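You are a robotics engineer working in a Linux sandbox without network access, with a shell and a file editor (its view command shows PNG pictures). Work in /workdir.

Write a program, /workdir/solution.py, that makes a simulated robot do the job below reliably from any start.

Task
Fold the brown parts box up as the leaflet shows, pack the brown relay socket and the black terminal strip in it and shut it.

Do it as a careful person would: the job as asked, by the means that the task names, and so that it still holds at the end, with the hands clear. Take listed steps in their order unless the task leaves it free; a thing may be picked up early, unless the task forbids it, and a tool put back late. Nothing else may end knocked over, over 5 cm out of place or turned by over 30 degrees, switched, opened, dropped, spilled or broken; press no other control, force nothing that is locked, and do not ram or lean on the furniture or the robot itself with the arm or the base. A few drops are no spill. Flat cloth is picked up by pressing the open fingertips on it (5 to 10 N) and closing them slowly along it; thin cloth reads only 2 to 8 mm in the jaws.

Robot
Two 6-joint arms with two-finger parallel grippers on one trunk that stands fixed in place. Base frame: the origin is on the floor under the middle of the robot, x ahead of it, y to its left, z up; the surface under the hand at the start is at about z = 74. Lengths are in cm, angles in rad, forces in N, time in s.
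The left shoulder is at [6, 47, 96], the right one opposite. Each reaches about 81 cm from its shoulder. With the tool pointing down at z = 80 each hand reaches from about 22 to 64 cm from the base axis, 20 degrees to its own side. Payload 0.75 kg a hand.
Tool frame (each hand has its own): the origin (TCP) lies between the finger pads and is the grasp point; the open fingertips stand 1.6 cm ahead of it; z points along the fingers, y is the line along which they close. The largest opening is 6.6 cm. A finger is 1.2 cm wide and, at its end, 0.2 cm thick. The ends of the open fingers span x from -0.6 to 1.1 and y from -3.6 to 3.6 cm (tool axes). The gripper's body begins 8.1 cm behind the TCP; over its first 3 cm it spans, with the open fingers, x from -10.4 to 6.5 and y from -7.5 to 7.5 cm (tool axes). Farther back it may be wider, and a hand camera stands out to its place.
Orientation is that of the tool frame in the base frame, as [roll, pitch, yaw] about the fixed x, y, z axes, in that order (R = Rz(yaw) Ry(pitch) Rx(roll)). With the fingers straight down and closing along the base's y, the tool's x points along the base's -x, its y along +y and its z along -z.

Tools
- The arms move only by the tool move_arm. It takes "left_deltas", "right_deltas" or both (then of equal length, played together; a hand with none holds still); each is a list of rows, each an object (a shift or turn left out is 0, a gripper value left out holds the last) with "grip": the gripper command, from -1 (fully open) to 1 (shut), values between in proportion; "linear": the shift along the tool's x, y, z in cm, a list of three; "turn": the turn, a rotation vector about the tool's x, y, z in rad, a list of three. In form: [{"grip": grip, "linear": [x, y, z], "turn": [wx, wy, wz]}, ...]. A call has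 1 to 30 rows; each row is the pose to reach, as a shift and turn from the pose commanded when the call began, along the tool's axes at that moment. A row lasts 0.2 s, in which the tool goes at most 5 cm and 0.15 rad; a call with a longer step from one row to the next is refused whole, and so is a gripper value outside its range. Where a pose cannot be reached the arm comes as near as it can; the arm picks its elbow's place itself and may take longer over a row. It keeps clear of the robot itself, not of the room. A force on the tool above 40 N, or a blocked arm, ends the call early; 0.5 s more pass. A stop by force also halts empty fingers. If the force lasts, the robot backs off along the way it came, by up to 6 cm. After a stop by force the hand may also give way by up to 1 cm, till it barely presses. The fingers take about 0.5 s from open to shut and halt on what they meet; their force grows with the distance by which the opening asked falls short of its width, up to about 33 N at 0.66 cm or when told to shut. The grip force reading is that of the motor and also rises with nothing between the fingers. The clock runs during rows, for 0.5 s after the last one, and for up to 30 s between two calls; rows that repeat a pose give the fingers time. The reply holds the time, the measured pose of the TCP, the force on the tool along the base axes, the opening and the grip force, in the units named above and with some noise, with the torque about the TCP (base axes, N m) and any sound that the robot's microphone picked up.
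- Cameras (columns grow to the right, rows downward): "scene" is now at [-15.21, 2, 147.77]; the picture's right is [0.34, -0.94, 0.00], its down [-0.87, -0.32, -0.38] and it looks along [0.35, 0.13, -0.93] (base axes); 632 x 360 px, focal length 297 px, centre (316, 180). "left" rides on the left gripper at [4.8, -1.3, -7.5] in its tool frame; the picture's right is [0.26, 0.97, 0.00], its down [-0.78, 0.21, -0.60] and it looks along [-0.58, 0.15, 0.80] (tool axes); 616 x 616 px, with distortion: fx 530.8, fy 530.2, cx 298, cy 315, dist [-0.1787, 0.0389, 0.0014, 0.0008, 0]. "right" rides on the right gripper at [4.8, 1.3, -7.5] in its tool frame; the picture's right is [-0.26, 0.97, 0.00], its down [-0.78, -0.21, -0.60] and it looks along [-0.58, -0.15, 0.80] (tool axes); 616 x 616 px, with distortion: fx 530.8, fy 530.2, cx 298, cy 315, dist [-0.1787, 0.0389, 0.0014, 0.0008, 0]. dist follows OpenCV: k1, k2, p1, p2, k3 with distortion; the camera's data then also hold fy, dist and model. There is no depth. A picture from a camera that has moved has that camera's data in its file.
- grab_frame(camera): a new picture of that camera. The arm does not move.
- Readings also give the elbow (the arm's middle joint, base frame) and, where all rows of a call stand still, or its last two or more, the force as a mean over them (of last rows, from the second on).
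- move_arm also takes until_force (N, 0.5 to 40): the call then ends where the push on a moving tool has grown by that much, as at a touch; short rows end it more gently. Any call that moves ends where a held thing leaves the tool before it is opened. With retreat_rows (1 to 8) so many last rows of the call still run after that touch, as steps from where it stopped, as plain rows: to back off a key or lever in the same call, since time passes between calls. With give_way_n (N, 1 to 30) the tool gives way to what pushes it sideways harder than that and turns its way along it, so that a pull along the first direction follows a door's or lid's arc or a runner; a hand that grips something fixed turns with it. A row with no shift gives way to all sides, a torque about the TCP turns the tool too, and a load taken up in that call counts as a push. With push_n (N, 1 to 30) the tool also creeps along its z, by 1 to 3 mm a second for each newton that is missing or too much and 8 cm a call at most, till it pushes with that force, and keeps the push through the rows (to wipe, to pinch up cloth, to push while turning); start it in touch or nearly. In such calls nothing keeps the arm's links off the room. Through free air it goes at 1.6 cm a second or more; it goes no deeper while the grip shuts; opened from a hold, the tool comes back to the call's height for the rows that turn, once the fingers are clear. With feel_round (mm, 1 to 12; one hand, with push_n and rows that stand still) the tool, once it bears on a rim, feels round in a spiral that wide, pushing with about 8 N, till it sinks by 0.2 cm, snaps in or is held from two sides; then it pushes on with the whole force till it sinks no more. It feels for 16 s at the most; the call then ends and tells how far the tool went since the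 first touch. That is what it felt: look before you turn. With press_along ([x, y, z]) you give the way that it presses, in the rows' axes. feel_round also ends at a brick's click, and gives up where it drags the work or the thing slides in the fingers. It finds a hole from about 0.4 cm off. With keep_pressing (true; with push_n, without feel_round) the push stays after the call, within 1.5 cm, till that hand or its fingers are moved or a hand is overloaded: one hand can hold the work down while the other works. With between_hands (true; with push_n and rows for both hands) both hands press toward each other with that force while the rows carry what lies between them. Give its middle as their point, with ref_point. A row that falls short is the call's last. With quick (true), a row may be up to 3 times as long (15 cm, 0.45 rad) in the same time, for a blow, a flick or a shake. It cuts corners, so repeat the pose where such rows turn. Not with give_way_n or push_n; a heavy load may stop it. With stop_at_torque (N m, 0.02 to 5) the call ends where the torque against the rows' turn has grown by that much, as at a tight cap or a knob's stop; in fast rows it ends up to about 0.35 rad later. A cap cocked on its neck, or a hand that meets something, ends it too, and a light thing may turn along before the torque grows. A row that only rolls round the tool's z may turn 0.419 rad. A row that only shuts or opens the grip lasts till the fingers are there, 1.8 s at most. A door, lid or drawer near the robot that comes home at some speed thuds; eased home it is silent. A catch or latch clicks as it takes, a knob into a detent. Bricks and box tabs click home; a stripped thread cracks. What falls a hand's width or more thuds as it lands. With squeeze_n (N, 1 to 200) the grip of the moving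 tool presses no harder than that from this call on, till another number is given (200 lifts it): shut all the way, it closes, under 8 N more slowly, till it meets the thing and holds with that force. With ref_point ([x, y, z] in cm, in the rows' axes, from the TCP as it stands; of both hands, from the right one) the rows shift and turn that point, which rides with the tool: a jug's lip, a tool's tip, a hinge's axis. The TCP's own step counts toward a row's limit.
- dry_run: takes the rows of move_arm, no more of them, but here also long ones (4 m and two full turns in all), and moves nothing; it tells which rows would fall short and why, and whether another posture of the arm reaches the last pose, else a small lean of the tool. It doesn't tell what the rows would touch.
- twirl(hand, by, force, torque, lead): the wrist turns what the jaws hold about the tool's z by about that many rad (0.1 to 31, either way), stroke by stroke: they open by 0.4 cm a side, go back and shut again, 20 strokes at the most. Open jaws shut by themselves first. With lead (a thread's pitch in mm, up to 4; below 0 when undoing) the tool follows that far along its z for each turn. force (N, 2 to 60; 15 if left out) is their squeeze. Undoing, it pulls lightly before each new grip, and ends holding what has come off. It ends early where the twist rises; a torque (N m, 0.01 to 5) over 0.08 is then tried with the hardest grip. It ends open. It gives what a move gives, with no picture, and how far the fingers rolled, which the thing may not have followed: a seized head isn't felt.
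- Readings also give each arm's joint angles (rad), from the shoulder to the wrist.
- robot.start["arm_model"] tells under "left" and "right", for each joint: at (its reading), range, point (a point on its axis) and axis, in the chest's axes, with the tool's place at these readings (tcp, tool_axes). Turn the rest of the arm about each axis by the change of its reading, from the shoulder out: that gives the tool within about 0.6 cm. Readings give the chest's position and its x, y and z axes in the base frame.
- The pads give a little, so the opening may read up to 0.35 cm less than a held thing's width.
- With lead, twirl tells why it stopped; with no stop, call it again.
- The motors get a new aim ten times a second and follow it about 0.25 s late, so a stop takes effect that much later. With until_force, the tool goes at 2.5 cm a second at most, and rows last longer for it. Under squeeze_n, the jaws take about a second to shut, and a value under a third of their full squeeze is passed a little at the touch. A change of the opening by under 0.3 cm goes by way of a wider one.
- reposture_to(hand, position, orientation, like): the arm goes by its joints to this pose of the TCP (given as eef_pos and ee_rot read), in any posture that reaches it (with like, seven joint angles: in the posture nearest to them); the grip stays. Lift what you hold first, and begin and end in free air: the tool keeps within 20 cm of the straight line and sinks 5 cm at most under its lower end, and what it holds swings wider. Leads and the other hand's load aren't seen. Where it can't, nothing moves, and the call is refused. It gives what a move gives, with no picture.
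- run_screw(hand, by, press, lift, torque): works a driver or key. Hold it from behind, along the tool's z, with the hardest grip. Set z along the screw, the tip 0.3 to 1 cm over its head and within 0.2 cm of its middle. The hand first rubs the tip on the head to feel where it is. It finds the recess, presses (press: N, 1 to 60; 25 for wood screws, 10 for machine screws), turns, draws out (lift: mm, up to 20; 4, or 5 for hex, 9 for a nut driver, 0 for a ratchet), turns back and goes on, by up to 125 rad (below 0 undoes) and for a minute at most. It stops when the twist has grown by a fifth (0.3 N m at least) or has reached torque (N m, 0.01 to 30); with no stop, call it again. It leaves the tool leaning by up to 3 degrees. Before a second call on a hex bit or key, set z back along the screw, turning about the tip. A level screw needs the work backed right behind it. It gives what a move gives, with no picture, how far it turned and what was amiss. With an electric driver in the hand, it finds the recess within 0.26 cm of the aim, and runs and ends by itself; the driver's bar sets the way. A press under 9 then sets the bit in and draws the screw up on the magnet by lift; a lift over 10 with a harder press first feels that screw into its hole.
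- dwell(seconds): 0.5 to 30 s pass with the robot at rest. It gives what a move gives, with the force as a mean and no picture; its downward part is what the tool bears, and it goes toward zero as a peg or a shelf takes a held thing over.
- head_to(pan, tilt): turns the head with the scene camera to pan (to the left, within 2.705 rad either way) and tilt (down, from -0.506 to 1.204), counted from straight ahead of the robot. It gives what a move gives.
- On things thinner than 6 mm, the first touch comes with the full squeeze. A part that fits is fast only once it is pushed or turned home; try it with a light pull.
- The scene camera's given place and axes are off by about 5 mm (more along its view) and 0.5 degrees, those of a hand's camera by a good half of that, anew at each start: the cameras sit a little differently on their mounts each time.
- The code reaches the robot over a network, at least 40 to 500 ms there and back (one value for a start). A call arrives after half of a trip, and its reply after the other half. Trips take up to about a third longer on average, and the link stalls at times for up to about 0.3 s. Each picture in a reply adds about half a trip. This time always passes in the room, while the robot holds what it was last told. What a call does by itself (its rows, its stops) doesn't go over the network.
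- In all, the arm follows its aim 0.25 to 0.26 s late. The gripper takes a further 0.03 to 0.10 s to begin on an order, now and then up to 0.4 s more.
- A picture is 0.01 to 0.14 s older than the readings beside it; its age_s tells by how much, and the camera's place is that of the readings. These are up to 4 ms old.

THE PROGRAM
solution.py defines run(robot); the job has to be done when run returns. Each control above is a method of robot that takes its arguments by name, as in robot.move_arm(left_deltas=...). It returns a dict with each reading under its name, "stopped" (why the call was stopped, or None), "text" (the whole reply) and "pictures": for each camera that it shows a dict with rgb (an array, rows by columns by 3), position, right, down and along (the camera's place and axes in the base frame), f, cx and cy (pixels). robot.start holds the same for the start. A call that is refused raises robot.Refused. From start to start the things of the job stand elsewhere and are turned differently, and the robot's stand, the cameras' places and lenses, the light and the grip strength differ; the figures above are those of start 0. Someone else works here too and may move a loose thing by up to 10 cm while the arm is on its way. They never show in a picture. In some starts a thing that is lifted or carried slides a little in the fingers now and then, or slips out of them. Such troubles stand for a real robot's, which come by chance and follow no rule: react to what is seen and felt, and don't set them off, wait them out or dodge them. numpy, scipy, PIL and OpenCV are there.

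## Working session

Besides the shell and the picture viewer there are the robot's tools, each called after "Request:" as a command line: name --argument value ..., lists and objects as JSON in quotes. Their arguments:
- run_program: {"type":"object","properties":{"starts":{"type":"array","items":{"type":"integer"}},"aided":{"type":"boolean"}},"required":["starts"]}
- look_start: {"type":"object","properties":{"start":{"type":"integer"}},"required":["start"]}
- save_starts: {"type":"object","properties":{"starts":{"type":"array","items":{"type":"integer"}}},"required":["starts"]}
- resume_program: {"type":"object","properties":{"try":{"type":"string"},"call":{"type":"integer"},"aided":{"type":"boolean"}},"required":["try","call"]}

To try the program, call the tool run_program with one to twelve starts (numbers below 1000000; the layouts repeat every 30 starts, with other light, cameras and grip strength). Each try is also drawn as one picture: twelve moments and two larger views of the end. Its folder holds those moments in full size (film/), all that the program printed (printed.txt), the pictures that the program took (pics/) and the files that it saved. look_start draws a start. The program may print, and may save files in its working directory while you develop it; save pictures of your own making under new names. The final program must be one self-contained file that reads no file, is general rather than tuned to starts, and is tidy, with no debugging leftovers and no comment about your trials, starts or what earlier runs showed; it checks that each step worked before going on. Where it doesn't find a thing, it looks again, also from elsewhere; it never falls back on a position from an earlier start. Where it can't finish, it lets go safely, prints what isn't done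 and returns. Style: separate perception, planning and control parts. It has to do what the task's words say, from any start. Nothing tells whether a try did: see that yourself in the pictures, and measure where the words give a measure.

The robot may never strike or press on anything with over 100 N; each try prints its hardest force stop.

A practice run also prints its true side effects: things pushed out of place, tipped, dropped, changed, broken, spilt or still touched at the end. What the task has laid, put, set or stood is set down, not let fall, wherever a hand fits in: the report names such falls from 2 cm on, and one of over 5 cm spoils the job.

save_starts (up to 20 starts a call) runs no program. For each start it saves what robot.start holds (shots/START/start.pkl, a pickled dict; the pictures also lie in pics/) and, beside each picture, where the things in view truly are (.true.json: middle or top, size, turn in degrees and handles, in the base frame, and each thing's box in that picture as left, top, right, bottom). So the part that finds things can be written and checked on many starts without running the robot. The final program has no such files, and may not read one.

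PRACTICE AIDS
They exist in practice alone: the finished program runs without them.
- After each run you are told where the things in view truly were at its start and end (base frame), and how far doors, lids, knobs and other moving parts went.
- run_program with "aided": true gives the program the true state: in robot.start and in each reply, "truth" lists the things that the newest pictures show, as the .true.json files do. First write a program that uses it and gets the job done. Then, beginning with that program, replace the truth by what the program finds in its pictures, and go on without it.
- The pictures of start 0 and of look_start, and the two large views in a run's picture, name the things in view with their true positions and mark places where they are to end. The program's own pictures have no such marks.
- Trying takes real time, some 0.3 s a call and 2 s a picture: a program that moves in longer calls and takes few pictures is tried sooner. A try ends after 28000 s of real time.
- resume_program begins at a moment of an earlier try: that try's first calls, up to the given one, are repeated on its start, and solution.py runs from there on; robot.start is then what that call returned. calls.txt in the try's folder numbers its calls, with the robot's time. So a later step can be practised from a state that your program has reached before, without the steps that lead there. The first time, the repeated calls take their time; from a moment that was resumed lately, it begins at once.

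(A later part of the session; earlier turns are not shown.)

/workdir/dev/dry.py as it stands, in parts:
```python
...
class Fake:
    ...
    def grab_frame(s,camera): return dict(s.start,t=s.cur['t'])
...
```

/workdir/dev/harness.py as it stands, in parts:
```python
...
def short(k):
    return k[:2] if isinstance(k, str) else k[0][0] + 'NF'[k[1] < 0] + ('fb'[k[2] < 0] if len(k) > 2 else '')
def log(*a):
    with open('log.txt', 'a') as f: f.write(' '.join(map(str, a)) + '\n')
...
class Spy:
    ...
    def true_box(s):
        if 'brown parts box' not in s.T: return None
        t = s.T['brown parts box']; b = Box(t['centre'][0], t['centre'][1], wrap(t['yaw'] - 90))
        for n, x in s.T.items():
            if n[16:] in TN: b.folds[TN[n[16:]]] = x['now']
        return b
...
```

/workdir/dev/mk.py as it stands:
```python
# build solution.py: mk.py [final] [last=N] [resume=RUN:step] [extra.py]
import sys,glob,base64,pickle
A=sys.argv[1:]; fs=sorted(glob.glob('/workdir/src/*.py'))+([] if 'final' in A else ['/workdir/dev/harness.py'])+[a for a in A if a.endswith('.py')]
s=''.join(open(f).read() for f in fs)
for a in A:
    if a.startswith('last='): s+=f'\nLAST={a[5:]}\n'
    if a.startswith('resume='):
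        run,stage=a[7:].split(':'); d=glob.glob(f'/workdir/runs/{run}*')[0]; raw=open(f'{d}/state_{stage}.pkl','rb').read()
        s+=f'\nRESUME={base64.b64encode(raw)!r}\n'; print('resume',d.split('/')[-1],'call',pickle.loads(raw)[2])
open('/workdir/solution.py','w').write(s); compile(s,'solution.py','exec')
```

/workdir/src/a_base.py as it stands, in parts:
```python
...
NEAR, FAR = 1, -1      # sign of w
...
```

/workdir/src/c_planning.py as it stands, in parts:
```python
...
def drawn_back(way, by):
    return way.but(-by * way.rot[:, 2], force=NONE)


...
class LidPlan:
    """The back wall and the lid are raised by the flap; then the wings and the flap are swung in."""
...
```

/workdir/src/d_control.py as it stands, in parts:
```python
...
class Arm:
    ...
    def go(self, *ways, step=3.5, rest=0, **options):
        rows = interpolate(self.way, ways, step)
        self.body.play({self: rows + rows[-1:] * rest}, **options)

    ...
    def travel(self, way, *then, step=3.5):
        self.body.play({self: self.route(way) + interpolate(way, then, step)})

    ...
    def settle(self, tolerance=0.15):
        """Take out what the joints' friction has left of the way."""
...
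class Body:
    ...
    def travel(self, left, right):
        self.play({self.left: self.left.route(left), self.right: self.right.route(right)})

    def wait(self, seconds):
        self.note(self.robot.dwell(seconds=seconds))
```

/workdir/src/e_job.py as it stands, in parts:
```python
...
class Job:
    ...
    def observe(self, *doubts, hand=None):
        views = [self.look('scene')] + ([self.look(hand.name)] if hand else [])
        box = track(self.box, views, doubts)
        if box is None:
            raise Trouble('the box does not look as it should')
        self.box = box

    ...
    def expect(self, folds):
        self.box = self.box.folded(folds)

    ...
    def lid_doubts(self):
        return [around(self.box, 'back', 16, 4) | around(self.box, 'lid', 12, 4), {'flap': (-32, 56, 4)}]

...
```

```bash
cd /workdir && cat > dev/wingx.py <<'E'

def tw(self, tag):
    self.body.robot.grab_frame(camera='scene'); t = self.body.robot.true_box(); fresh = self.body.robot.fresh
    log(f'   W {tag}', *[f'{short(k)}{t.folds[k]:.1f}' for k in ('back', 'lid', ('wing', 1), ('wing', -1))], 'fresh' if 'brown parts box left lid wing' in fresh else 'stale', f'({t.x:.1f},{t.y:.1f},{t.heading:.0f})')
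END = [115]
def swing(self, at, begin, top, gap, seconds, end):
    arm = self.right
    if top == 157: end = END[0]
    arm.travel(drawn_back(at(begin, 4), 6), at(begin, 4))
    arm.settle(0.25)
    arm.go(at(begin, gap))
    arm.go(*[at(a, gap) for a in np.linspace(begin, top, math.ceil((top - begin) / 6.5) + 1)[1:]])
    self.body.wait(seconds)
    tw(self, 'held')
    back = [at(a, 1.4) for a in np.linspace(top - 17, end + 8, 6)]
    arm.go(at(top - 10, 0.8), *back, at(end, 2.5), drawn_back(at(end, 2.5), 6))
    tw(self, f'left{end}')
Job.swing = swing
_fw = Job.fold_wing
def fold_wing(self, side, attempt):
    _fw(self, side, attempt)
    name = ('wing', side)
    self.observe({name: (60, 110, 3)}, hand=self.right)
    if side == FAR:
        for k in range(5):
            END[0] = (100, 115)[k % 2]
            at, arm = partial(LidPlan(self.box).wing, side), self.right
            arm.travel(drawn_back(at(92, 4), 6), at(92, 4)); arm.settle(0.25); arm.go(at(92, 0.33))
            arm.go(*[at(a, 0.33) for a in np.linspace(92, -15, 17)]); self.body.wait(2)
            arm.go(at(-10, 3), drawn_back(at(-10, 3), 6))
            self.expect({name: 0}); self.observe(*self.lid_doubts(), {name: (-30, 80, 3)})
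            _fw(self, side, attempt)
            self.observe({name: (60, 110, 3)}, hand=self.right)
Job.fold_wing = fold_wing
E
python3 dev/mk.py last=10 dev/wingx.py
```

```text
(no output)
```

Request:
run_program --starts '[34,47,48,41,40,37,39,35,36,31,49,33]' --aided true

```text
start 34: the program ran to its end; ended at 1271 s after 523 calls; force stops 1, the hardest at 40 N; side effects: none; picture: runs/064_start34/film.png
truly, at the start (base frame, cm): brown parts box middle [31.4, -14.9, 74.1], turned 161.0 degrees; brown relay socket middle [31.9, 19.6, 75.9], turned 52.0 degrees; brown parts box inside top [31.4, -15.1, 74.3], turned 161.0 degrees; black terminal strip middle [39.3, 12.2, 75.9], turned 127.0 degrees; order board middle [35.9, 15.8, 74.5], turned 47.0 degrees; brown parts box inner wall middle [36.9, 0.7, 74.1], turned to -0.0 degrees (shut 90.0, open 0.0); brown parts box wall top middle [35.9, -2.1, 74.1], turned to -0.0 degrees (shut 90.0, open 0.0); brown parts box front wall middle [34.8, -5.0, 74.1], turned to -0.0 degrees (shut 90.0, open 0.0); brown parts box right front ear middle [23.5, -1.3, 74.1], turned to -0.0 degrees (shut 90.0, open 0.0); brown parts box left side middle [42.7, -18.8, 74.1], turned to -0.0 degrees (shut 90.0, open 0.0); brown parts box left back ear middle [39.3, -28.5, 74.1], turned to 0.0 degrees (shut 90.0, open 0.0); brown parts box back wall middle [28.0, -24.7, 74.1], turned to -0.0 degrees (shut 90.0, open 0.0); brown parts box left front ear middle [46.0, -9.1, 74.1], turned to -0.0 degrees (shut 90.0, open 0.0); box leaflet middle [61.9, -18.3, 87.3], turned -91.0 degrees; brown parts box left lid wing middle [34.8, -38.0, 74.1], turned to 0.0 degrees (shut 90.0, open 0.0); brown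 parts box lid middle [24.7, -34.1, 74.1], turned to -0.0 degrees (shut 90.0, open 0.0)
truly, at the end (base frame, cm): brown parts box middle [29.9, -7.1, 74.1], turned 167.0 degrees; brown relay socket middle [31.9, 19.6, 75.9], turned 52.0 degrees; brown parts box inside top [29.9, -7.3, 74.3], turned 167.0 degrees; black terminal strip middle [39.3, 12.2, 75.9], turned 127.0 degrees; brown parts box lid flap middle [24.9, -28.2, 90.7], turned to -22.1 degrees (shut 90.0, open 0.0); brown parts box lid middle [26.2, -22.7, 83.3], turned to 24.4 degrees (shut 90.0, open 0.0); brown parts box left lid wing middle [36.7, -25.0, 83.8], turned to 13.2 degrees (shut 90.0, open 0.0); brown parts box right lid wing middle [18.2, -19.2, 84.7], turned to 91.3 degrees (shut 90.0, open 0.0); brown parts box back wall middle [27.6, -16.8, 75.7], turned to 33.6 degrees (shut 90.0, open 0.0); order board middle [35.9, 15.8, 74.5], turned 47.0 degrees; folded blue t-shirt middle [40.1, 74.9, 76.9], turned -179.0 degrees; folded blue t-shirt middle [40.6, 74.3, 74.9], turned 179.0 degrees
truly, parts that move: brown parts box inner wall turns from 90 (shut) to 0 (open) degrees: -0 at the start, -0.1 to 109.6 on the way, 84.5 at the end; brown parts box wall top turns from 90 (shut) to 0 (open) degrees: -0 at the start, -0.4 to 97.3 on the way, 94.7 at the end; brown parts box front wall turns from 90 (shut) to 0 (open) degrees: -0 at the start, -1.2 to 90.8 on the way, 89.5 at the end; brown parts box right front ear turns from 90 (shut) to 0 (open) degrees: -0 at the start, -69.4 to 148.4 on the way, 89.6 at the end; brown parts box left side turns from 90 (shut) to 0 (open) degrees: -0 at the start, -0 to 158.7 on the way, 91 at the end; brown parts box left back ear turns from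 90 (shut) to 0 (open) degrees: 0 at the start, -65.5 to 153 on the way, 89.4 at the end; brown parts box back wall turns from 90 (shut) to 0 (open) degrees: -0 at the start, -1.2 to 47 on the way, 33.6 at the end; brown parts box left front ear turns from 90 (shut) to 0 (open) degrees: -0 at the start, -71.1 to 156.1 on the way, 89.6 at the end
lining the blank up: a move ended early: stopped in row 4 (right hand): the force on the tool passed its limit at 40 N (the readings are from after the stop); the commanded pose is now the measured one
folding a wing: the box has been moved
folding a wing: the box has been moved
folding a wing: the right hand cannot reach
folding a wing: the box has been moved
Not done from 10 folding a wing

start 47: the program ran to its end; ended at 991 s after 427 calls; force stops 0; side effects: none; picture: runs/064_start47/film.png
truly, at the start (base frame, cm): brown parts box middle [35.2, -3.7, 74.1], turned 157.0 degrees; brown relay socket middle [42.6, 35.9, 75.9], turned -13.0 degrees; brown parts box inside top [35.1, -3.8, 74.3], turned 157.0 degrees; black terminal strip middle [39.2, 26.1, 75.9], turned 62.0 degrees; brown parts box back wall middle [31.1, -13.3, 74.1], turned to -0.0 degrees (shut 90.0, open 0.0); brown parts box left side middle [46.2, -8.4, 74.1], turned to -0.0 degrees (shut 90.0, open 0.0); brown parts box front wall middle [39.3, 5.9, 74.1], turned to -0.0 degrees (shut 90.0, open 0.0); brown parts box right side middle [24.2, 1.0, 74.1], turned to -0.0 degrees (shut 90.0, open 0.0); brown parts box left back ear middle [42.1, -17.8, 74.1], turned to 0.0 degrees (shut 90.0, open 0.0); brown parts box wall top middle [40.5, 8.8, 74.1], turned to -0.0 degrees (shut 90.0, open 0.0); brown parts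 box left front ear middle [50.2, 1.1, 74.1], turned to -0.0 degrees (shut 90.0, open 0.0); brown parts box right front ear middle [28.3, 10.4, 74.1], turned to -0.0 degrees (shut 90.0, open 0.0); brown parts box inner wall middle [41.7, 11.5, 74.1], turned to -0.0 degrees (shut 90.0, open 0.0); brown parts box lid middle [27.2, -22.4, 74.1], turned to -0.0 degrees (shut 90.0, open 0.0); order board middle [41.0, 30.7, 74.5], turned -18.0 degrees; brown parts box left lid wing middle [37.0, -26.9, 74.1], turned to 0.0 degrees (shut 90.0, open 0.0)
truly, at the end (base frame, cm): brown parts box middle [35.6, -8.9, 74.1], turned -179.0 degrees; brown relay socket middle [42.6, 35.9, 75.9], turned -13.0 degrees; brown parts box inside top [35.6, -9.1, 74.3], turned -179.0 degrees; black terminal strip middle [39.2, 26.1, 75.9], turned 62.0 degrees; brown parts box lid flap middle [35.9, -32.4, 89.1], turned to -18.5 degrees (shut 90.0, open 0.0); brown parts box right lid wing middle [27.1, -24.6, 83.8], turned to 91.7 degrees (shut 90.0, open 0.0); brown parts box lid middle [35.8, -26.0, 82.2], turned to 24.2 degrees (shut 90.0, open 0.0); order board middle [41.0, 30.7, 74.5], turned -18.0 degrees; brown parts box left lid wing middle [46.5, -25.6, 82.9], turned to 15.3 degrees (shut 90.0, open 0.0); brown parts box back wall middle [35.7, -19.1, 75.4], turned to 27.1 degrees (shut 90.0, open 0.0); brown parts box right back ear middle [29.5, -16.4, 76.9], turned to 88.0 degrees (shut 90.0, open 0.0); brown parts box left back ear middle [41.8, -16.2, 76.8], turned to 89.0 degrees (shut 90.0, open 0.0); brown parts box right side middle [26.4, -9.0, 76.9], turned to 90.2 degrees (shut 90.0, open 0.0)
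truly, parts that move: brown parts box back wall turns from 90 (shut) to 0 (open) degrees: -0 at the start, -1.7 to 43.3 on the way, 27.1 at the end; brown parts box left side turns from 90 (shut) to 0 (open) degrees: -0 at the start, -0 to 157.5 on the way, 91.1 at the end; brown parts box front wall turns from 90 (shut) to 0 (open) degrees: -0 at the start, -1.5 to 90.5 on the way, 89.5 at the end; brown parts box right side turns from 90 (shut) to 0 (open) degrees: -0 at the start, -0 to 158.7 on the way, 90.2 at the end; brown parts box left back ear turns from 90 (shut) to 0 (open) degrees: 0 at the start, -61.7 to 150.6 on the way, 89 at the end; brown parts box wall top turns from 90 (shut) to 0 (open) degrees: -0 at the start, -0.2 to 97.6 on the way, 94.3 at the end; brown parts box left front ear turns from 90 (shut) to 0 (open) degrees: -0 at the start, -67.3 to 156.1 on the way, 89.6 at the end; brown parts box right front ear turns from 90 (shut) to 0 (open) degrees: -0 at the start, -71 to 149.8 on the way, 89.6 at the end
folding a wing: the box has been moved
folding a wing: the right hand cannot reach
folding a wing: the right hand cannot reach
folding a wing: the right hand cannot reach
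Not done from 10 folding a wing

start 48: the program ran to its end; ended at 904 s after 377 calls; force stops 0; side effects: lot box roll is still touched; picture: runs/064_start48/film.png
truly, at the start (base frame, cm): brown parts box middle [29.1, -6.0, 74.1], turned -147.0 degrees; brown relay socket middle [35.1, 24.2, 75.9], turned 98.0 degrees; brown parts box inside top [29.2, -6.1, 74.3], turned -147.0 degrees; black terminal strip middle [45.5, 24.6, 75.9], turned 173.0 degrees; order board middle [40.6, 24.6, 74.5], turned 93.0 degrees; brown parts box left front ear middle [33.6, 9.1, 74.1], turned to -0.0 degrees (shut 90.0, open 0.0); brown parts box front wall middle [23.5, 2.8, 74.1], turned to -0.0 degrees (shut 90.0, open 0.0); brown parts box back wall middle [34.7, -14.7, 74.1], turned to -0.0 degrees (shut 90.0, open 0.0); brown parts box left side middle [39.1, 0.5, 74.1], turned to -0.0 degrees (shut 90.0, open 0.0); brown parts box right side middle [19.0, -12.4, 74.1], turned to -0.0 degrees (shut 90.0, open 0.0); brown parts box wall top middle [21.8, 5.4, 74.1], turned to -0.0 degrees (shut 90.0, open 0.0); brown parts box right back ear middle [24.6, -21.0, 74.1], turned to 0.0 degrees (shut 90.0, open 0.0); brown parts box left back ear middle [44.6, -8.2, 74.1], turned to 0.0 degrees (shut 90.0, open 0.0); brown parts box inner wall middle [20.2, 8.0, 74.1], turned to -0.0 degrees (shut 90.0, open 0.0); brown parts box lid middle [40.0, -23.1, 74.1], turned to 0.0 degrees (shut 90.0, open 0.0); brown parts box right lid wing middle [31.1, -29.2, 74.1], turned to 0.0 degrees (shut 90.0, open 0.0)
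truly, at the end (base frame, cm): brown parts box middle [35.5, -9.8, 74.1], turned 178.0 degrees; brown relay socket middle [35.1, 24.2, 75.9], turned 98.0 degrees; brown parts box inside top [35.5, -9.9, 74.3], turned 178.0 degrees; black terminal strip middle [45.5, 24.6, 75.9], turned 173.0 degrees; brown parts box wall top middle [35.8, -2.4, 79.6], turned to 95.0 degrees (shut 90.0, open 0.0); brown parts box front wall middle [35.8, -2.1, 76.9], turned to 89.5 degrees (shut 90.0, open 0.0); brown parts box inner wall middle [35.8, -2.8, 76.9], turned to 84.3 degrees (shut 90.0, open 0.0); brown parts box left front ear middle [41.9, -2.7, 76.9], turned to 89.6 degrees (shut 90.0, open 0.0); brown parts box right side middle [26.4, -9.4, 76.9], turned to 89.9 degrees (shut 90.0, open 0.0); brown parts box left lid wing middle [43.6, -25.2, 84.3], turned to 90.9 degrees (shut 90.0, open 0.0); brown parts box lid flap middle [34.7, -32.6, 89.7], turned to -20.8 degrees (shut 90.0, open 0.0); brown parts box left side middle [44.6, -10.1, 76.9], turned to 90.7 degrees (shut 90.0, open 0.0); brown parts box lid middle [34.9, -26.4, 82.8], turned to 22.4 degrees (shut 90.0, open 0.0); brown parts box right back ear middle [29.0, -16.9, 76.9], turned to 89.8 degrees (shut 90.0, open 0.0); brown parts box left back ear middle [41.4, -17.3, 76.9], turned to 89.7 degrees (shut 90.0, open 0.0); brown parts box back wall middle [35.1, -19.8, 75.6], turned to 31.1 degrees (shut 90.0, open 0.0)
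truly, parts that move: brown parts box left front ear turns from 90 (shut) to 0 (open) degrees: -0 at the start, -70.4 to 153.8 on the way, 89.6 at the end; brown parts box front wall turns from 90 (shut) to 0 (open) degrees: -0 at the start, -1.1 to 90.5 on the way, 89.5 at the end; brown parts box back wall turns from 90 (shut) to 0 (open) degrees: -0 at the start, -1.5 to 48 on the way, 31.1 at the end; brown parts box left side turns from 90 (shut) to 0 (open) degrees: -0 at the start, -0 to 158.5 on the way, 90.7 at the end; brown parts box right side turns from 90 (shut) to 0 (open) degrees: -0 at the start, -0 to 159.2 on the way, 89.9 at the end; brown parts box wall top turns from 90 (shut) to 0 (open) degrees: -0 at the start, -0.1 to 97.3 on the way, 95 at the end; brown parts box right back ear turns from 90 (shut) to 0 (open) degrees: 0 at the start, -35 to 152.2 on the way, 89.8 at the end; brown parts box left back ear turns from 90 (shut) to 0 (open) degrees: 0 at the start, -65.1 to 152 on the way, 89.7 at the end

start 41: the program ran to its end; ended at 1166 s after 467 calls; force stops 0; side effects: lot box roll is still touched; picture: runs/064_start41/film.png
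truly, at the start (base frame, cm): brown parts box middle [36.5, -2.8, 74.1], turned 162.0 degrees; brown relay socket middle [51.0, 26.8, 75.9], turned -92.0 degrees; brown parts box inside top [36.5, -3.0, 74.3], turned 162.0 degrees; black terminal strip middle [40.6, 28.4, 75.9], turned -17.0 degrees; brown parts box back wall middle [33.2, -12.7, 74.1], turned to -0.0 degrees (shut 90.0, open 0.0); brown parts box right back ear middle [22.0, -8.8, 74.1], turned to 0.0 degrees (shut 90.0, open 0.0); brown parts box right side middle [25.2, 0.9, 74.1], turned to -0.0 degrees (shut 90.0, open 0.0); brown parts box left back ear middle [44.6, -16.3, 74.1], turned to 0.0 degrees (shut 90.0, open 0.0); brown parts box left side middle [47.8, -6.6, 74.1], turned to -0.0 degrees (shut 90.0, open 0.0); brown parts box lid middle [30.1, -22.1, 74.1], turned to 0.0 degrees (shut 90.0, open 0.0); brown parts box front wall middle [39.8, 7.1, 74.1], turned to -0.0 degrees (shut 90.0, open 0.0); brown parts box right lid wing middle [19.8, -19.0, 74.1], turned to 0.0 degrees (shut 90.0, open 0.0); brown parts box left lid wing middle [40.3, -25.8, 74.1], turned to 0.0 degrees (shut 90.0, open 0.0); brown parts box wall top middle [40.8, 10.0, 74.1], turned to -0.0 degrees (shut 90.0, open 0.0); brown parts box right front ear middle [28.5, 10.7, 74.1], turned to -0.0 degrees (shut 90.0, open 0.0); order board middle [45.5, 27.5, 74.5], turned -97.0 degrees
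truly, at the end (base frame, cm): brown parts box middle [35.5, -9.6, 74.1], turned 178.0 degrees; brown relay socket middle [51.0, 26.8, 75.9], turned -92.0 degrees; brown parts box inside top [35.5, -9.7, 74.3], turned 178.0 degrees; black terminal strip middle [40.6, 28.4, 75.9], turned -17.0 degrees; brown parts box wall top middle [35.8, -2.2, 79.6], turned to 94.1 degrees (shut 90.0, open 0.0); brown parts box inner wall middle [35.8, -2.6, 76.9], turned to 85.1 degrees (shut 90.0, open 0.0); brown parts box front wall middle [35.8, -1.9, 76.9], turned to 89.5 degrees (shut 90.0, open 0.0); brown parts box left front ear middle [42.0, -2.5, 76.8], turned to 89.6 degrees (shut 90.0, open 0.0); brown parts box right side middle [26.4, -9.2, 76.9], turned to 89.9 degrees (shut 90.0, open 0.0); brown parts box left lid wing middle [43.5, -25.5, 83.9], turned to 92.5 degrees (shut 90.0, open 0.0); brown parts box lid flap middle [34.6, -33.0, 89.0], turned to -22.1 degrees (shut 90.0, open 0.0); brown parts box left side middle [44.6, -9.9, 76.9], turned to 91.1 degrees (shut 90.0, open 0.0); brown parts box lid middle [34.8, -26.5, 82.4], turned to 22.4 degrees (shut 90.0, open 0.0); brown parts box right back ear middle [29.0, -16.8, 76.9], turned to 87.2 degrees (shut 90.0, open 0.0); brown parts box left back ear middle [41.4, -17.2, 76.8], turned to 89.5 degrees (shut 90.0, open 0.0); brown parts box back wall middle [35.1, -19.6, 75.5], turned to 28.6 degrees (shut 90.0, open 0.0)
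truly, parts that move: brown parts box back wall turns from 90 (shut) to 0 (open) degrees: -0 at the start, -1.7 to 90.4 on the way, 28.6 at the end; brown parts box right back ear turns from 90 (shut) to 0 (open) degrees: 0 at the start, -65.2 to 152.7 on the way, 87.2 at the end; brown parts box right side turns from 90 (shut) to 0 (open) degrees: -0 at the start, -0 to 159.5 on the way, 89.9 at the end; brown parts box left back ear turns from 90 (shut) to 0 (open) degrees: 0 at the start, -67.5 to 153.1 on the way, 89.5 at the end; brown parts box left side turns from 90 (shut) to 0 (open) degrees: -0 at the start, -0 to 159.6 on the way, 91.1 at the end; brown parts box lid turns from 90 (shut) to 0 (open) degrees: 0 at the start, -0.5 to 58.7 on the way, 22.4 at the end; brown parts box front wall turns from 90 (shut) to 0 (open) degrees: -0 at the start, -0.7 to 90.5 on the way, 89.5 at the end; brown parts box right lid wing turns from 90 (shut) to 0 (open) degrees: 0 at the start, 0 to 152.1 on the way, 90.5 at the end

start 40: the program ran to its end; ended at 848 s after 421 calls; force stops 0; side effects: none; picture: runs/064_start40/film.png
truly, at the start (base frame, cm): brown parts box middle [34.9, 1.8, 74.1], turned 165.0 degrees; brown relay socket middle [41.7, 29.0, 75.9], turned 106.0 degrees; brown parts box inside top [34.9, 1.7, 74.3], turned 165.0 degrees; black terminal strip middle [52.0, 30.7, 75.9], turned -179.0 degrees; brown parts box right side middle [23.4, 4.8, 74.1], turned to -0.0 degrees (shut 90.0, open 0.0); brown parts box back wall middle [32.3, -8.3, 74.1], turned to -0.0 degrees (shut 90.0, open 0.0); brown parts box right back ear middle [20.8, -5.1, 74.1], turned to 0.0 degrees (shut 90.0, open 0.0); brown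 parts box front wall middle [37.5, 11.9, 74.1], turned to -0.0 degrees (shut 90.0, open 0.0); brown parts box right front ear middle [26.0, 14.8, 74.1], turned to -0.0 degrees (shut 90.0, open 0.0); brown parts box lid middle [29.8, -17.8, 74.1], turned to 0.0 degrees (shut 90.0, open 0.0); brown parts box right lid wing middle [19.3, -15.5, 74.1], turned to 0.0 degrees (shut 90.0, open 0.0); brown parts box left side middle [46.5, -1.1, 74.1], turned to -0.0 degrees (shut 90.0, open 0.0); brown parts box wall top middle [38.3, 14.9, 74.1], turned to -0.0 degrees (shut 90.0, open 0.0); brown parts box left back ear middle [43.9, -11.1, 74.1], turned to 0.0 degrees (shut 90.0, open 0.0); brown parts box inner wall middle [39.1, 17.9, 74.1], turned to -0.0 degrees (shut 90.0, open 0.0); brown parts box left front ear middle [49.0, 8.8, 74.1], turned to -0.0 degrees (shut 90.0, open 0.0)
truly, at the end (base frame, cm): brown parts box middle [35.1, -8.0, 74.1], turned 179.0 degrees; brown relay socket middle [41.7, 29.0, 75.9], turned 106.0 degrees; brown parts box inside top [35.1, -8.1, 74.3], turned 179.0 degrees; black terminal strip middle [52.0, 30.7, 75.9], turned -179.0 degrees; brown parts box lid flap middle [34.8, -31.3, 89.2], turned to -17.6 degrees (shut 90.0, open 0.0); brown parts box right lid wing middle [26.3, -23.4, 83.9], turned to 92.0 degrees (shut 90.0, open 0.0); brown parts box lid middle [34.9, -24.9, 82.3], turned to 23.7 degrees (shut 90.0, open 0.0); brown parts box left lid wing middle [45.6, -24.8, 83.0], turned to 18.2 degrees (shut 90.0, open 0.0); order board middle [47.1, 30.0, 74.5], turned 101.0 degrees; brown parts box back wall middle [35.0, -18.1, 75.4], turned to 27.8 degrees (shut 90.0, open 0.0); brown parts box right back ear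 middle [28.8, -15.2, 76.9], turned to 89.7 degrees (shut 90.0, open 0.0); brown parts box left back ear middle [41.2, -15.4, 76.9], turned to 89.7 degrees (shut 90.0, open 0.0)
truly, parts that move: brown parts box right side turns from 90 (shut) to 0 (open) degrees: -0 at the start, -0 to 158.2 on the way, 89.8 at the end; brown parts box back wall turns from 90 (shut) to 0 (open) degrees: -0 at the start, -1.7 to 46.4 on the way, 27.8 at the end; brown parts box right back ear turns from 90 (shut) to 0 (open) degrees: 0 at the start, -63.8 to 153.6 on the way, 89.7 at the end; brown parts box front wall turns from 90 (shut) to 0 (open) degrees: -0 at the start, -1.7 to 90.5 on the way, 89.5 at the end; brown parts box right front ear turns from 90 (shut) to 0 (open) degrees: -0 at the start, -69.4 to 148.2 on the way, 89.6 at the end; brown parts box lid turns from 90 (shut) to 0 (open) degrees: 0 at the start, -0.5 to 58.3 on the way, 23.7 at the end; brown parts box right lid wing turns from 90 (shut) to 0 (open) degrees: 0 at the start, -0.4 to 154.1 on the way, 92 at the end; brown parts box left side turns from 90 (shut) to 0 (open) degrees: -0 at the start, -0 to 158.1 on the way, 90.1 at the end
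folding a wing: the right hand cannot reach
folding a wing: the right hand cannot reach
folding a wing: the right hand cannot reach
folding a wing: the right hand cannot reach
Not done from 10 folding a wing

start 37: the program ran to its end; ended at 807 s after 385 calls; force stops 0; side effects: none; picture: runs/064_start37/film.png
truly, at the start (base frame, cm): brown parts box middle [41.4, -9.8, 74.1], turned 169.0 degrees; brown relay socket middle [49.5, 32.7, 75.9], turned -3.0 degrees; brown parts box inside top [41.3, -10.0, 74.3], turned 169.0 degrees; black terminal strip middle [47.8, 22.3, 75.9], turned 72.0 degrees; brown parts box right side middle [29.7, -7.6, 74.1], turned to -0.0 degrees (shut 90.0, open 0.0); brown parts box right back ear middle [27.8, -17.7, 74.1], turned to 0.0 degrees (shut 90.0, open 0.0); brown parts box back wall middle [39.4, -20.1, 74.1], turned to -0.0 degrees (shut 90.0, open 0.0); brown parts box right front ear middle [31.6, 2.4, 74.1], turned to -0.0 degrees (shut 90.0, open 0.0); brown parts box front wall middle [43.3, 0.4, 74.1], turned to -0.0 degrees (shut 90.0, open 0.0); brown parts box wall top middle [43.9, 3.4, 74.1], turned to -0.0 degrees (shut 90.0, open 0.0); brown parts box inner wall middle [44.5, 6.4, 74.1], turned to -0.0 degrees (shut 90.0, open 0.0); brown parts box left side middle [53.1, -12.1, 74.1], turned to -0.0 degrees (shut 90.0, open 0.0); brown parts box right lid wing middle [26.9, -28.1, 74.1], turned to 0.0 degrees (shut 90.0, open 0.0); brown parts box lid middle [37.6, -29.8, 74.1], turned to 0.0 degrees (shut 90.0, open 0.0); brown parts box left back ear middle [51.2, -22.1, 74.1], turned to 0.0 degrees (shut 90.0, open 0.0); brown parts box left front ear middle [55.0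, -2.0, 74.1], turned to -0.0 degrees (shut 90.0, open 0.0)
truly, at the end (base frame, cm): brown parts box middle [34.9, -7.7, 74.1], turned 180.0 degrees; brown relay socket middle [49.5, 32.7, 75.9], turned -3.0 degrees; brown parts box inside top [34.9, -7.9, 74.3], turned 180.0 degrees; black terminal strip middle [47.8, 22.3, 75.9], turned 72.0 degrees; brown parts box lid flap middle [34.7, -32.9, 87.1], turned to -19.2 degrees (shut 90.0, open 0.0); brown parts box right lid wing middle [26.2, -24.4, 82.8], turned to 91.6 degrees (shut 90.0, open 0.0); brown parts box lid middle [34.8, -25.7, 81.1], turned to 24.4 degrees (shut 90.0, open 0.0); brown parts box left lid wing middle [45.5, -25.6, 81.7], turned to 14.3 degrees (shut 90.0, open 0.0); order board middle [48.8, 27.2, 74.5], turned -8.0 degrees; brown parts box back wall middle [34.9, -18.0, 75.1], turned to 20.1 degrees (shut 90.0, open 0.0); brown parts box right back ear middle [28.7, -15.0, 76.9], turned to 89.6 degrees (shut 90.0, open 0.0); brown parts box left back ear middle [41.0, -15.1, 76.8], turned to 89.7 degrees (shut 90.0, open 0.0)
truly, parts that move: brown parts box right side turns from 90 (shut) to 0 (open) degrees: -0 at the start, -0 to 158.1 on the way, 90 at the end; brown parts box right back ear turns from 90 (shut) to 0 (open) degrees: 0 at the start, -35.6 to 153.2 on the way, 89.6 at the end; brown parts box back wall turns from 90 (shut) to 0 (open) degrees: -0 at the start, -1.7 to 49.5 on the way, 20.1 at the end; brown parts box right front ear turns from 90 (shut) to 0 (open) degrees: -0 at the start, -69.3 to 149.9 on the way, 89.6 at the end; brown parts box front wall turns from 90 (shut) to 0 (open) degrees: -0 at the start, -1.2 to 90.5 on the way, 89.5 at the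 end; brown parts box wall top turns from 90 (shut) to 0 (open) degrees: -0 at the start, -0.2 to 97.6 on the way, 94.7 at the end; brown parts box inner wall turns from 90 (shut) to 0 (open) degrees: -0 at the start, -0 to 109.8 on the way, 84.5 at the end; brown parts box left side turns from 90 (shut) to 0 (open) degrees: -0 at the start, -0 to 159.1 on the way, 91.2 at the end
folding a wing: the right hand cannot reach
folding a wing: the box has been moved
folding a wing: the right hand cannot reach
folding a wing: the right hand cannot reach
Not done from 10 folding a wing

start 39: the program ran to its end; ended at 760 s after 363 calls; force stops 0; side effects: none; picture: runs/064_start39/film.png
truly, at the start (base frame, cm): brown parts box middle [39.1, -10.1, 74.1], turned -178.0 degrees; brown relay socket middle [35.8, 28.0, 75.9], turned 42.0 degrees; brown parts box inside top [39.1, -10.3, 74.3], turned -178.0 degrees; black terminal strip middle [41.9, 19.5, 75.9], turned 117.0 degrees; brown parts box right side middle [27.2, -10.5, 74.1], turned to -0.0 degrees (shut 90.0, open 0.0); brown parts box right back ear middle [27.6, -20.8, 74.1], turned to 0.0 degrees (shut 90.0, open 0.0); brown parts box back wall middle [39.5, -20.5, 74.1], turned to -0.0 degrees (shut 90.0, open 0.0); brown parts box right front ear middle [26.9, -0.3, 74.1], turned to -0.0 degrees (shut 90.0, open 0.0); brown parts box front wall middle [38.7, 0.3, 74.1], turned to -0.0 degrees (shut 90.0, open 0.0); order board middle [39.2, 23.6, 74.5], turned 37.0 degrees; brown parts box wall top middle [38.6, 3.4, 74.1], turned to -0.0 degrees (shut 90.0, open 0.0); brown parts box left side middle [51.0, -9.6, 74.1], turned to -0.0 degrees (shut 90.0, open 0.0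); brown parts box right lid wing middle [29.1, -31.1, 74.1], turned to 0.0 degrees (shut 90.0, open 0.0); brown parts box lid middle [39.9, -30.4, 74.1], turned to 0.0 degrees (shut 90.0, open 0.0); brown parts box left back ear middle [51.4, -19.9, 74.1], turned to 0.0 degrees (shut 90.0, open 0.0); brown parts box inner wall middle [38.5, 6.5, 74.1], turned to -0.0 degrees (shut 90.0, open 0.0)
truly, at the end (base frame, cm): brown parts box middle [34.7, -8.6, 74.2], turned -179.0 degrees; brown relay socket middle [35.8, 28.0, 75.9], turned 42.0 degrees; brown parts box inside top [34.7, -8.7, 74.3], turned -179.0 degrees; black terminal strip middle [41.9, 19.5, 75.9], turned 117.0 degrees; brown parts box lid flap middle [35.1, -32.1, 88.9], turned to -21.2 degrees (shut 90.0, open 0.0); brown parts box right lid wing middle [26.3, -24.4, 83.7], turned to 91.9 degrees (shut 90.0, open 0.0); brown parts box lid middle [35.0, -25.7, 82.2], turned to 25.5 degrees (shut 90.0, open 0.0); brown parts box left lid wing middle [44.2, -24.1, 83.7], turned to 73.6 degrees (shut 90.0, open 0.0); order board middle [39.2, 23.6, 74.5], turned 37.0 degrees; brown parts box back wall middle [34.9, -18.7, 75.4], turned to 25.9 degrees (shut 90.0, open 0.0); brown parts box right back ear middle [28.6, -16.0, 76.9], turned to 89.5 degrees (shut 90.0, open 0.0); brown parts box left back ear middle [41.0, -15.8, 76.8], turned to 89.8 degrees (shut 90.0, open 0.0); folded blue t-shirt middle [40.2, 79.9, 76.9], turned -179.0 degrees; brown parts box right side middle [25.6, -8.7, 76.9], turned to 90.0 degrees (shut 90.0, open 0.0)
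truly, parts that move: brown parts box right side turns from 90 (shut) to 0 (open) degrees: -0 at the start, -0 to 158.7 on the way, 90 at the end; brown parts box right back ear turns from 90 (shut) to 0 (open) degrees: 0 at the start, -62.8 to 150.8 on the way, 89.5 at the end; brown parts box back wall turns from 90 (shut) to 0 (open) degrees: -0 at the start, -1.1 to 45.9 on the way, 25.9 at the end; brown parts box right front ear turns from 90 (shut) to 0 (open) degrees: -0 at the start, -71 to 149.6 on the way, 89.6 at the end; brown parts box front wall turns from 90 (shut) to 0 (open) degrees: -0 at the start, -2.3 to 90.6 on the way, 89.5 at the end; brown parts box wall top turns from 90 (shut) to 0 (open) degrees: -0 at the start, -0.2 to 97.3 on the way, 94.9 at the end; brown parts box left side turns from 90 (shut) to 0 (open) degrees: -0 at the start, -0 to 159.2 on the way, 91.2 at the end; brown parts box right lid wing turns from 90 (shut) to 0 (open) degrees: 0 at the start, 0 to 153.7 on the way, 91.9 at the end
folding a wing: the right hand cannot reach
folding a wing: the right hand cannot reach
folding a wing: the right hand cannot reach
folding a wing: the right hand cannot reach
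Not done from 10 folding a wing

start 35: the program ran to its end; ended at 885 s after 345 calls; force stops 0; side effects: lot box roll is still touched; picture: runs/064_start35/film.png
truly, at the start (base frame, cm): brown parts box middle [40.6, -14.4, 74.1], turned -149.0 degrees; brown relay socket middle [42.6, 21.6, 75.9], turned -143.0 degrees; brown parts box inside top [40.7, -14.5, 74.3], turned -149.0 degrees; black terminal strip middle [37.3, 30.6, 75.9], turned -68.0 degrees; brown parts box wall top middle [33.7, -2.7, 74.1], turned to -0.0 degrees (shut 90.0, open 0.0); brown parts box inner wall middle [32.2, -0.1, 74.1], turned to -0.0 degrees (shut 90.0, open 0.0); brown parts box front wall middle [35.3, -5.4, 74.1], turned to -0.0 degrees (shut 90.0, open 0.0); brown parts box right front ear middle [25.1, -11.6, 74.1], turned to -0.0 degrees (shut 90.0, open 0.0); brown parts box right side middle [30.3, -20.4, 74.1], turned to -0.0 degrees (shut 90.0, open 0.0); brown parts box left front ear middle [45.6, 0.5, 74.1], turned to -0.0 degrees (shut 90.0, open 0.0); order board middle [39.6, 26.3, 74.5], turned -148.0 degrees; brown parts box left side middle [50.9, -8.3, 74.1], turned to -0.0 degrees (shut 90.0, open 0.0); brown parts box back wall middle [45.9, -23.3, 74.1], turned to -0.0 degrees (shut 90.0, open 0.0); brown parts box right back ear middle [35.6, -29.3, 74.1], turned to 0.0 degrees (shut 90.0, open 0.0); brown parts box left back ear middle [56.1, -17.1, 74.1], turned to 0.0 degrees (shut 90.0, open 0.0); brown parts box lid middle [51.0, -31.9, 74.1], turned to 0.0 degrees (shut 90.0, open 0.0)
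truly, at the end (base frame, cm): brown parts box middle [34.7, -10.2, 74.1], turned 175.0 degrees; brown relay socket middle [42.6, 21.6, 75.9], turned -143.0 degrees; brown parts box inside top [34.7, -10.3, 74.3], turned 175.0 degrees; black terminal strip middle [37.3, 30.6, 75.9], turned -68.0 degrees; brown parts box wall top middle [35.3, -2.9, 79.6], turned to 94.9 degrees (shut 90.0, open 0.0); brown parts box front wall middle [35.3, -2.5, 76.9], turned to 89.5 degrees (shut 90.0, open 0.0); brown parts box inner wall middle [35.3, -3.2, 76.9], turned to 84.3 degrees (shut 90.0, open 0.0); brown parts box left front ear middle [41.5, -3.4, 76.8], turned to 89.6 degrees (shut 90.0, open 0.0); brown parts box right side middle [25.6, -9.4, 76.9], turned to 90.2 degrees (shut 90.0, open 0.0); brown parts box lid flap middle [32.9, -32.4, 90.2], turned to -22.6 degrees (shut 90.0, open 0.0); brown parts box left lid wing middle [42.1, -25.6, 84.4], turned to 92.2 degrees (shut 90.0, open 0.0); brown parts box left side middle [43.8, -10.9, 76.9], turned to 91.1 degrees (shut 90.0, open 0.0); brown parts box lid middle [33.4, -26.5, 83.0], turned to 24.0 degrees (shut 90.0, open 0.0); brown parts box right back ear middle [27.9, -17.0, 76.9], turned to 89.9 degrees (shut 90.0, open 0.0); brown parts box left back ear middle [40.3, -18.0, 76.8], turned to 90.3 degrees (shut 90.0, open 0.0); brown parts box back wall middle [33.9, -20.2, 75.6], turned to 31.9 degrees (shut 90.0, open 0.0)
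truly, parts that move: brown parts box wall top turns from 90 (shut) to 0 (open) degrees: -0 at the start, -0.1 to 97.3 on the way, 94.9 at the end; brown parts box inner wall turns from 90 (shut) to 0 (open) degrees: -0 at the start, -0 to 110.4 on the way, 84.3 at the end; brown parts box front wall turns from 90 (shut) to 0 (open) degrees: -0 at the start, -1 to 90.5 on the way, 89.5 at the end; brown parts box right front ear turns from 90 (shut) to 0 (open) degrees: -0 at the start, -69.4 to 146.4 on the way, 89.6 at the end; brown parts box right side turns from 90 (shut) to 0 (open) degrees: -0 at the start, -0 to 158.2 on the way, 90.2 at the end; brown parts box left front ear turns from 90 (shut) to 0 (open) degrees: -0 at the start, -72.3 to 154.1 on the way, 89.6 at the end; brown parts box left side turns from 90 (shut) to 0 (open) degrees: -0 at the start, -0 to 159.1 on the way, 91.1 at the end; brown parts box back wall turns from 90 (shut) to 0 (open) degrees: -0 at the start, -1.6 to 48.6 on the way, 31.9 at the end

start 36: the program ran to its end; ended at 1110 s after 452 calls; force stops 0; side effects: none; picture: runs/064_start36/film.png
truly, at the start (base frame, cm): brown parts box middle [43.2, -24.5, 74.1], turned -165.0 degrees; brown relay socket middle [39.6, 6.3, 75.9], turned 136.0 degrees; brown parts box inside top [43.3, -24.6, 74.3], turned -165.0 degrees; black terminal strip middle [47.7, 12.9, 75.9], turned -149.0 degrees; order board middle [43.8, 9.9, 74.5], turned 131.0 degrees; brown parts box inner wall middle [38.9, -8.5, 74.1], turned to -0.0 degrees (shut 90.0, open 0.0); brown parts box wall top middle [39.7, -11.4, 74.1], turned to -0.0 degrees (shut 90.0, open 0.0); brown parts box right side middle [31.7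, -27.6, 74.1], turned to -0.0 degrees (shut 90.0, open 0.0); brown parts box front wall middle [40.5, -14.4, 74.1], turned to -0.0 degrees (shut 90.0, open 0.0); brown parts box right front ear middle [29.1, -17.7, 74.1], turned to -0.0 degrees (shut 90.0, open 0.0); brown parts box right back ear middle [34.4, -37.5, 74.1], turned to 0.0 degrees (shut 90.0, open 0.0); brown parts box left front ear middle [52.0, -11.4, 74.1], turned to -0.0 degrees (shut 90.0, open 0.0); brown parts box back wall middle [46.0, -34.5, 74.1], turned to -0.0 degrees (shut 90.0, open 0.0); brown parts box left side middle [54.7, -21.3, 74.1], turned to -0.0 degrees (shut 90.0, open 0.0); brown parts box left back ear middle [57.4, -31.2, 74.1], turned to 0.0 degrees (shut 90.0, open 0.0); brown parts box right lid wing middle [38.2, -47.2, 74.1], turned to 0.0 degrees (shut 90.0, open 0.0)
truly, at the end (base frame, cm): brown parts box middle [34.6, -11.6, 74.2], turned 180.0 degrees; brown relay socket middle [39.6, 6.3, 75.9], turned 136.0 degrees; brown parts box inside top [34.6, -11.7, 74.3], turned 180.0 degrees; black terminal strip middle [47.7, 12.9, 75.9], turned -149.0 degrees; brown parts box lid flap middle [34.4, -34.5, 89.8], turned to -21.8 degrees (shut 90.0, open 0.0); brown parts box right lid wing middle [25.8, -26.6, 84.5], turned to 91.3 degrees (shut 90.0, open 0.0); brown parts box lid middle [34.4, -28.1, 82.9], turned to 18.1 degrees (shut 90.0, open 0.0); brown parts box left lid wing middle [45.1, -27.8, 83.7], turned to 21.0 degrees (shut 90.0, open 0.0); brown parts box back wall middle [34.5, -21.5, 75.7], turned to 34.4 degrees (shut 90.0, open 0.0); brown parts box right back ear middle [28.3, -18.8, 76.9], turned to 90.5 degrees (shut 90.0, open 0.0);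 folded blue t-shirt middle [45.1, 69.9, 76.9], turned -179.0 degrees; brown parts box left back ear middle [40.7, -18.9, 76.8], turned to 90.7 degrees (shut 90.0, open 0.0); folded blue t-shirt middle [45.6, 69.3, 74.9], turned 179.0 degrees; brown parts box right side middle [25.4, -11.5, 76.9], turned to 89.9 degrees (shut 90.0, open 0.0)
truly, parts that move: brown parts box inner wall turns from 90 (shut) to 0 (open) degrees: -0 at the start, -0 to 109.7 on the way, 84.5 at the end; brown parts box wall top turns from 90 (shut) to 0 (open) degrees: -0 at the start, -0.1 to 97.6 on the way, 94.9 at the end; brown parts box right side turns from 90 (shut) to 0 (open) degrees: -0 at the start, -0 to 159 on the way, 89.9 at the end; brown parts box front wall turns from 90 (shut) to 0 (open) degrees: -0 at the start, -0.8 to 90.5 on the way, 89.5 at the end; brown parts box right front ear turns from 90 (shut) to 0 (open) degrees: -0 at the start, -67.1 to 149.3 on the way, 89.6 at the end; brown parts box right back ear turns from 90 (shut) to 0 (open) degrees: 0 at the start, -64.6 to 154.3 on the way, 90.5 at the end; brown parts box left front ear turns from 90 (shut) to 0 (open) degrees: -0 at the start, -71.4 to 154.5 on the way, 89.6 at the end; brown parts box back wall turns from 90 (shut) to 0 (open) degrees: -0 at the start, -0.5 to 47.3 on the way, 34.4 at the end
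raising a side: it has sprung flat again
folding a wing: the right hand cannot reach
folding a wing: the right hand cannot reach
folding a wing: the right hand cannot reach
Not done from 10 folding a wing

start 31: the program ran to its end; ended at 1498 s after 589 calls; force stops 0; side effects: none; picture: runs/064_start31/film.png
truly, at the start (base frame, cm): brown parts box middle [38.9, -10.0, 74.1], turned 167.0 degrees; brown relay socket middle [40.9, 26.0, 75.9], turned -75.0 degrees; brown parts box inside top [38.9, -10.2, 74.3], turned 167.0 degrees; black terminal strip middle [30.6, 24.5, 75.9], turned 0.0 degrees; order board middle [35.5, 25.1, 74.5], turned -80.0 degrees; brown parts box right side middle [27.3, -7.3, 74.1], turned to -0.0 degrees (shut 90.0, open 0.0); brown parts box right front ear middle [29.6, 2.6, 74.1], turned to -0.0 degrees (shut 90.0, open 0.0); brown parts box inner wall middle [42.6, 6.1, 74.1], turned to -0.0 degrees (shut 90.0, open 0.0); brown parts box right back ear middle [25.0, -17.3, 74.1], turned to 0.0 degrees (shut 90.0, open 0.0); brown parts box wall top middle [41.9, 3.1, 74.1], turned to -0.0 degrees (shut 90.0, open 0.0); brown parts box front wall middle [41.3, 0.1, 74.1], turned to -0.0 degrees (shut 90.0, open 0.0); brown parts box back wall middle [36.5, -20.2, 74.1], turned to -0.0 degrees (shut 90.0, open 0.0); brown parts box right lid wing middle [23.7, -27.7, 74.1], turned to 0.0 degrees (shut 90.0, open 0.0); brown parts box lid middle [34.3, -29.8, 74.1], turned to 0.0 degrees (shut 90.0, open 0.0); brown parts box left side middle [50.5, -12.7, 74.1], turned to -0.0 degrees (shut 90.0, open 0.0); brown parts box left back ear middle [48.2, -22.7, 74.1], turned to 0.0 degrees (shut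 90.0, open 0.0)
truly, at the end (base frame, cm): brown parts box middle [31.3, -8.5, 74.1], turned 174.0 degrees; brown relay socket middle [40.9, 26.0, 75.9], turned -75.0 degrees; brown parts box inside top [31.3, -8.7, 74.3], turned 174.0 degrees; black terminal strip middle [30.6, 24.5, 75.9], turned 0.0 degrees; brown parts box lid flap middle [29.1, -29.6, 91.1], turned to -22.2 degrees (shut 90.0, open 0.0); brown parts box lid middle [29.7, -24.2, 83.5], turned to 24.7 degrees (shut 90.0, open 0.0); brown parts box right lid wing middle [21.2, -21.7, 84.8], turned to 91.2 degrees (shut 90.0, open 0.0); brown parts box left lid wing middle [40.4, -25.0, 84.0], turned to 13.6 degrees (shut 90.0, open 0.0); order board middle [35.5, 25.1, 74.5], turned -80.0 degrees; brown parts box back wall middle [30.3, -18.4, 75.7], turned to 35.0 degrees (shut 90.0, open 0.0); brown parts box right back ear middle [24.4, -15.2, 76.9], turned to 89.6 degrees (shut 90.0, open 0.0); brown parts box left back ear middle [36.7, -16.4, 76.8], turned to 90.8 degrees (shut 90.0, open 0.0); folded blue t-shirt middle [40.2, 79.9, 76.9], turned -179.0 degrees
truly, parts that move: brown parts box right side turns from 90 (shut) to 0 (open) degrees: -0 at the start, -0 to 158.4 on the way, 89.8 at the end; brown parts box right front ear turns from 90 (shut) to 0 (open) degrees: -0 at the start, -70.2 to 147.9 on the way, 89.6 at the end; brown parts box inner wall turns from 90 (shut) to 0 (open) degrees: -0 at the start, -0 to 109.6 on the way, 84.4 at the end; brown parts box right back ear turns from 90 (shut) to 0 (open) degrees: 0 at the start, -66 to 152.6 on the way, 89.6 at the end; brown parts box wall top turns from 90 (shut) to 0 (open) degrees: -0 at the start, -0.2 to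 97.7 on the way, 94.8 at the end; brown parts box front wall turns from 90 (shut) to 0 (open) degrees: -0 at the start, -0.7 to 90.5 on the way, 89.5 at the end; brown parts box back wall turns from 90 (shut) to 0 (open) degrees: -0 at the start, -1 to 48.3 on the way, 35 at the end; brown parts box right lid wing turns from 90 (shut) to 0 (open) degrees: 0 at the start, 0 to 153.6 on the way, 91.2 at the end
folding a wing: the box has been moved
folding a wing: the box has been moved
folding a wing: the box has been moved
folding a wing: the box has been moved
Not done from 10 folding a wing

start 49: the program ran to its end; ended at 972 s after 438 calls; force stops 0; side effects: none; picture: runs/064_start49/film.png
truly, at the start (base frame, cm): brown parts box middle [34.8, -11.6, 74.1], turned -160.0 degrees; brown relay socket middle [49.2, 21.8, 75.9], turned -56.0 degrees; brown parts box inside top [34.8, -11.8, 74.3], turned -160.0 degrees; black terminal strip middle [39.9, 17.0, 75.9], turned 19.0 degrees; brown parts box left side middle [46.0, -7.6, 74.1], turned to -0.0 degrees (shut 90.0, open 0.0); brown parts box back wall middle [38.3, -21.5, 74.1], turned to -0.0 degrees (shut 90.0, open 0.0); brown parts box left back ear middle [49.4, -17.3, 74.1], turned to 0.0 degrees (shut 90.0, open 0.0); brown parts box front wall middle [31.3, -1.8, 74.1], turned to -0.0 degrees (shut 90.0, open 0.0); brown parts box left front ear middle [42.6, 2.0, 74.1], turned to -0.0 degrees (shut 90.0, open 0.0); brown parts box right side middle [23.6, -15.6, 74.1], turned to -0.0 degrees (shut 90.0, open 0.0); brown parts box wall top middle [30.2, 1.1, 74.1], turned to -0.0 degrees (shut 90.0, open 0.0); brown parts box lid middle [41.6, -30.8, 74.1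], turned to 0.0 degrees (shut 90.0, open 0.0); brown parts box right back ear middle [27.0, -25.3, 74.1], turned to 0.0 degrees (shut 90.0, open 0.0); brown parts box left lid wing middle [51.9, -27.5, 74.1], turned to 0.0 degrees (shut 90.0, open 0.0); box leaflet middle [66.8, -14.7, 87.3], turned -93.0 degrees; brown parts box inner wall middle [29.2, 4.0, 74.1], turned to -0.0 degrees (shut 90.0, open 0.0)
truly, at the end (base frame, cm): brown parts box middle [35.1, -7.3, 74.2], turned 180.0 degrees; brown relay socket middle [49.2, 21.8, 75.9], turned -56.0 degrees; brown parts box inside top [35.1, -7.4, 74.3], turned 180.0 degrees; black terminal strip middle [39.9, 17.0, 75.9], turned 19.0 degrees; brown parts box lid flap middle [35.0, -30.6, 89.0], turned to -20.8 degrees (shut 90.0, open 0.0); brown parts box right lid wing middle [26.4, -22.8, 83.6], turned to 91.8 degrees (shut 90.0, open 0.0); brown parts box lid middle [35.0, -24.3, 82.1], turned to 28.1 degrees (shut 90.0, open 0.0); brown parts box left lid wing middle [44.3, -22.9, 83.6], turned to 73.5 degrees (shut 90.0, open 0.0); brown parts box back wall middle [35.0, -17.4, 75.3], turned to 24.4 degrees (shut 90.0, open 0.0); brown parts box right back ear middle [28.8, -14.6, 76.9], turned to 89.7 degrees (shut 90.0, open 0.0); order board middle [44.4, 19.1, 74.5], turned -61.0 degrees; brown parts box left back ear middle [41.2, -14.5, 76.9], turned to 91.4 degrees (shut 90.0, open 0.0); folded blue t-shirt middle [40.1, 79.9, 76.9], turned -179.0 degrees
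truly, parts that move: brown parts box left side turns from 90 (shut) to 0 (open) degrees: -0 at the start, -0 to 159.5 on the way, 90.4 at the end; brown parts box back wall turns from 90 (shut) to 0 (open) degrees: -0 at the start, -0.6 to 47.6 on the way, 24.4 at the end; brown parts box left back ear turns from 90 (shut) to 0 (open) degrees: 0 at the start, -66.7 to 154.9 on the way, 91.4 at the end; brown parts box front wall turns from 90 (shut) to 0 (open) degrees: -0 at the start, -2.9 to 90.6 on the way, 89.5 at the end; brown parts box left front ear turns from 90 (shut) to 0 (open) degrees: -0 at the start, -73.7 to 153.7 on the way, 89.6 at the end; brown parts box right side turns from 90 (shut) to 0 (open) degrees: -0 at the start, -0 to 159.6 on the way, 90.3 at the end; brown parts box wall top turns from 90 (shut) to 0 (open) degrees: -0 at the start, -0.1 to 98 on the way, 94.9 at the end; brown parts box lid turns from 90 (shut) to 0 (open) degrees: 0 at the start, -0.5 to 59.3 on the way, 28.1 at the end
raising a side: it has sprung flat again
folding a wing: the box has been moved
folding a wing: the right hand cannot reach
folding a wing: the right hand cannot reach
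folding a wing: the right hand cannot reach
Not done from 10 folding a wing

start 33: the program ran to its end; ended at 995 s after 439 calls; force stops 0; side effects: none; picture: runs/064_start33/film.png
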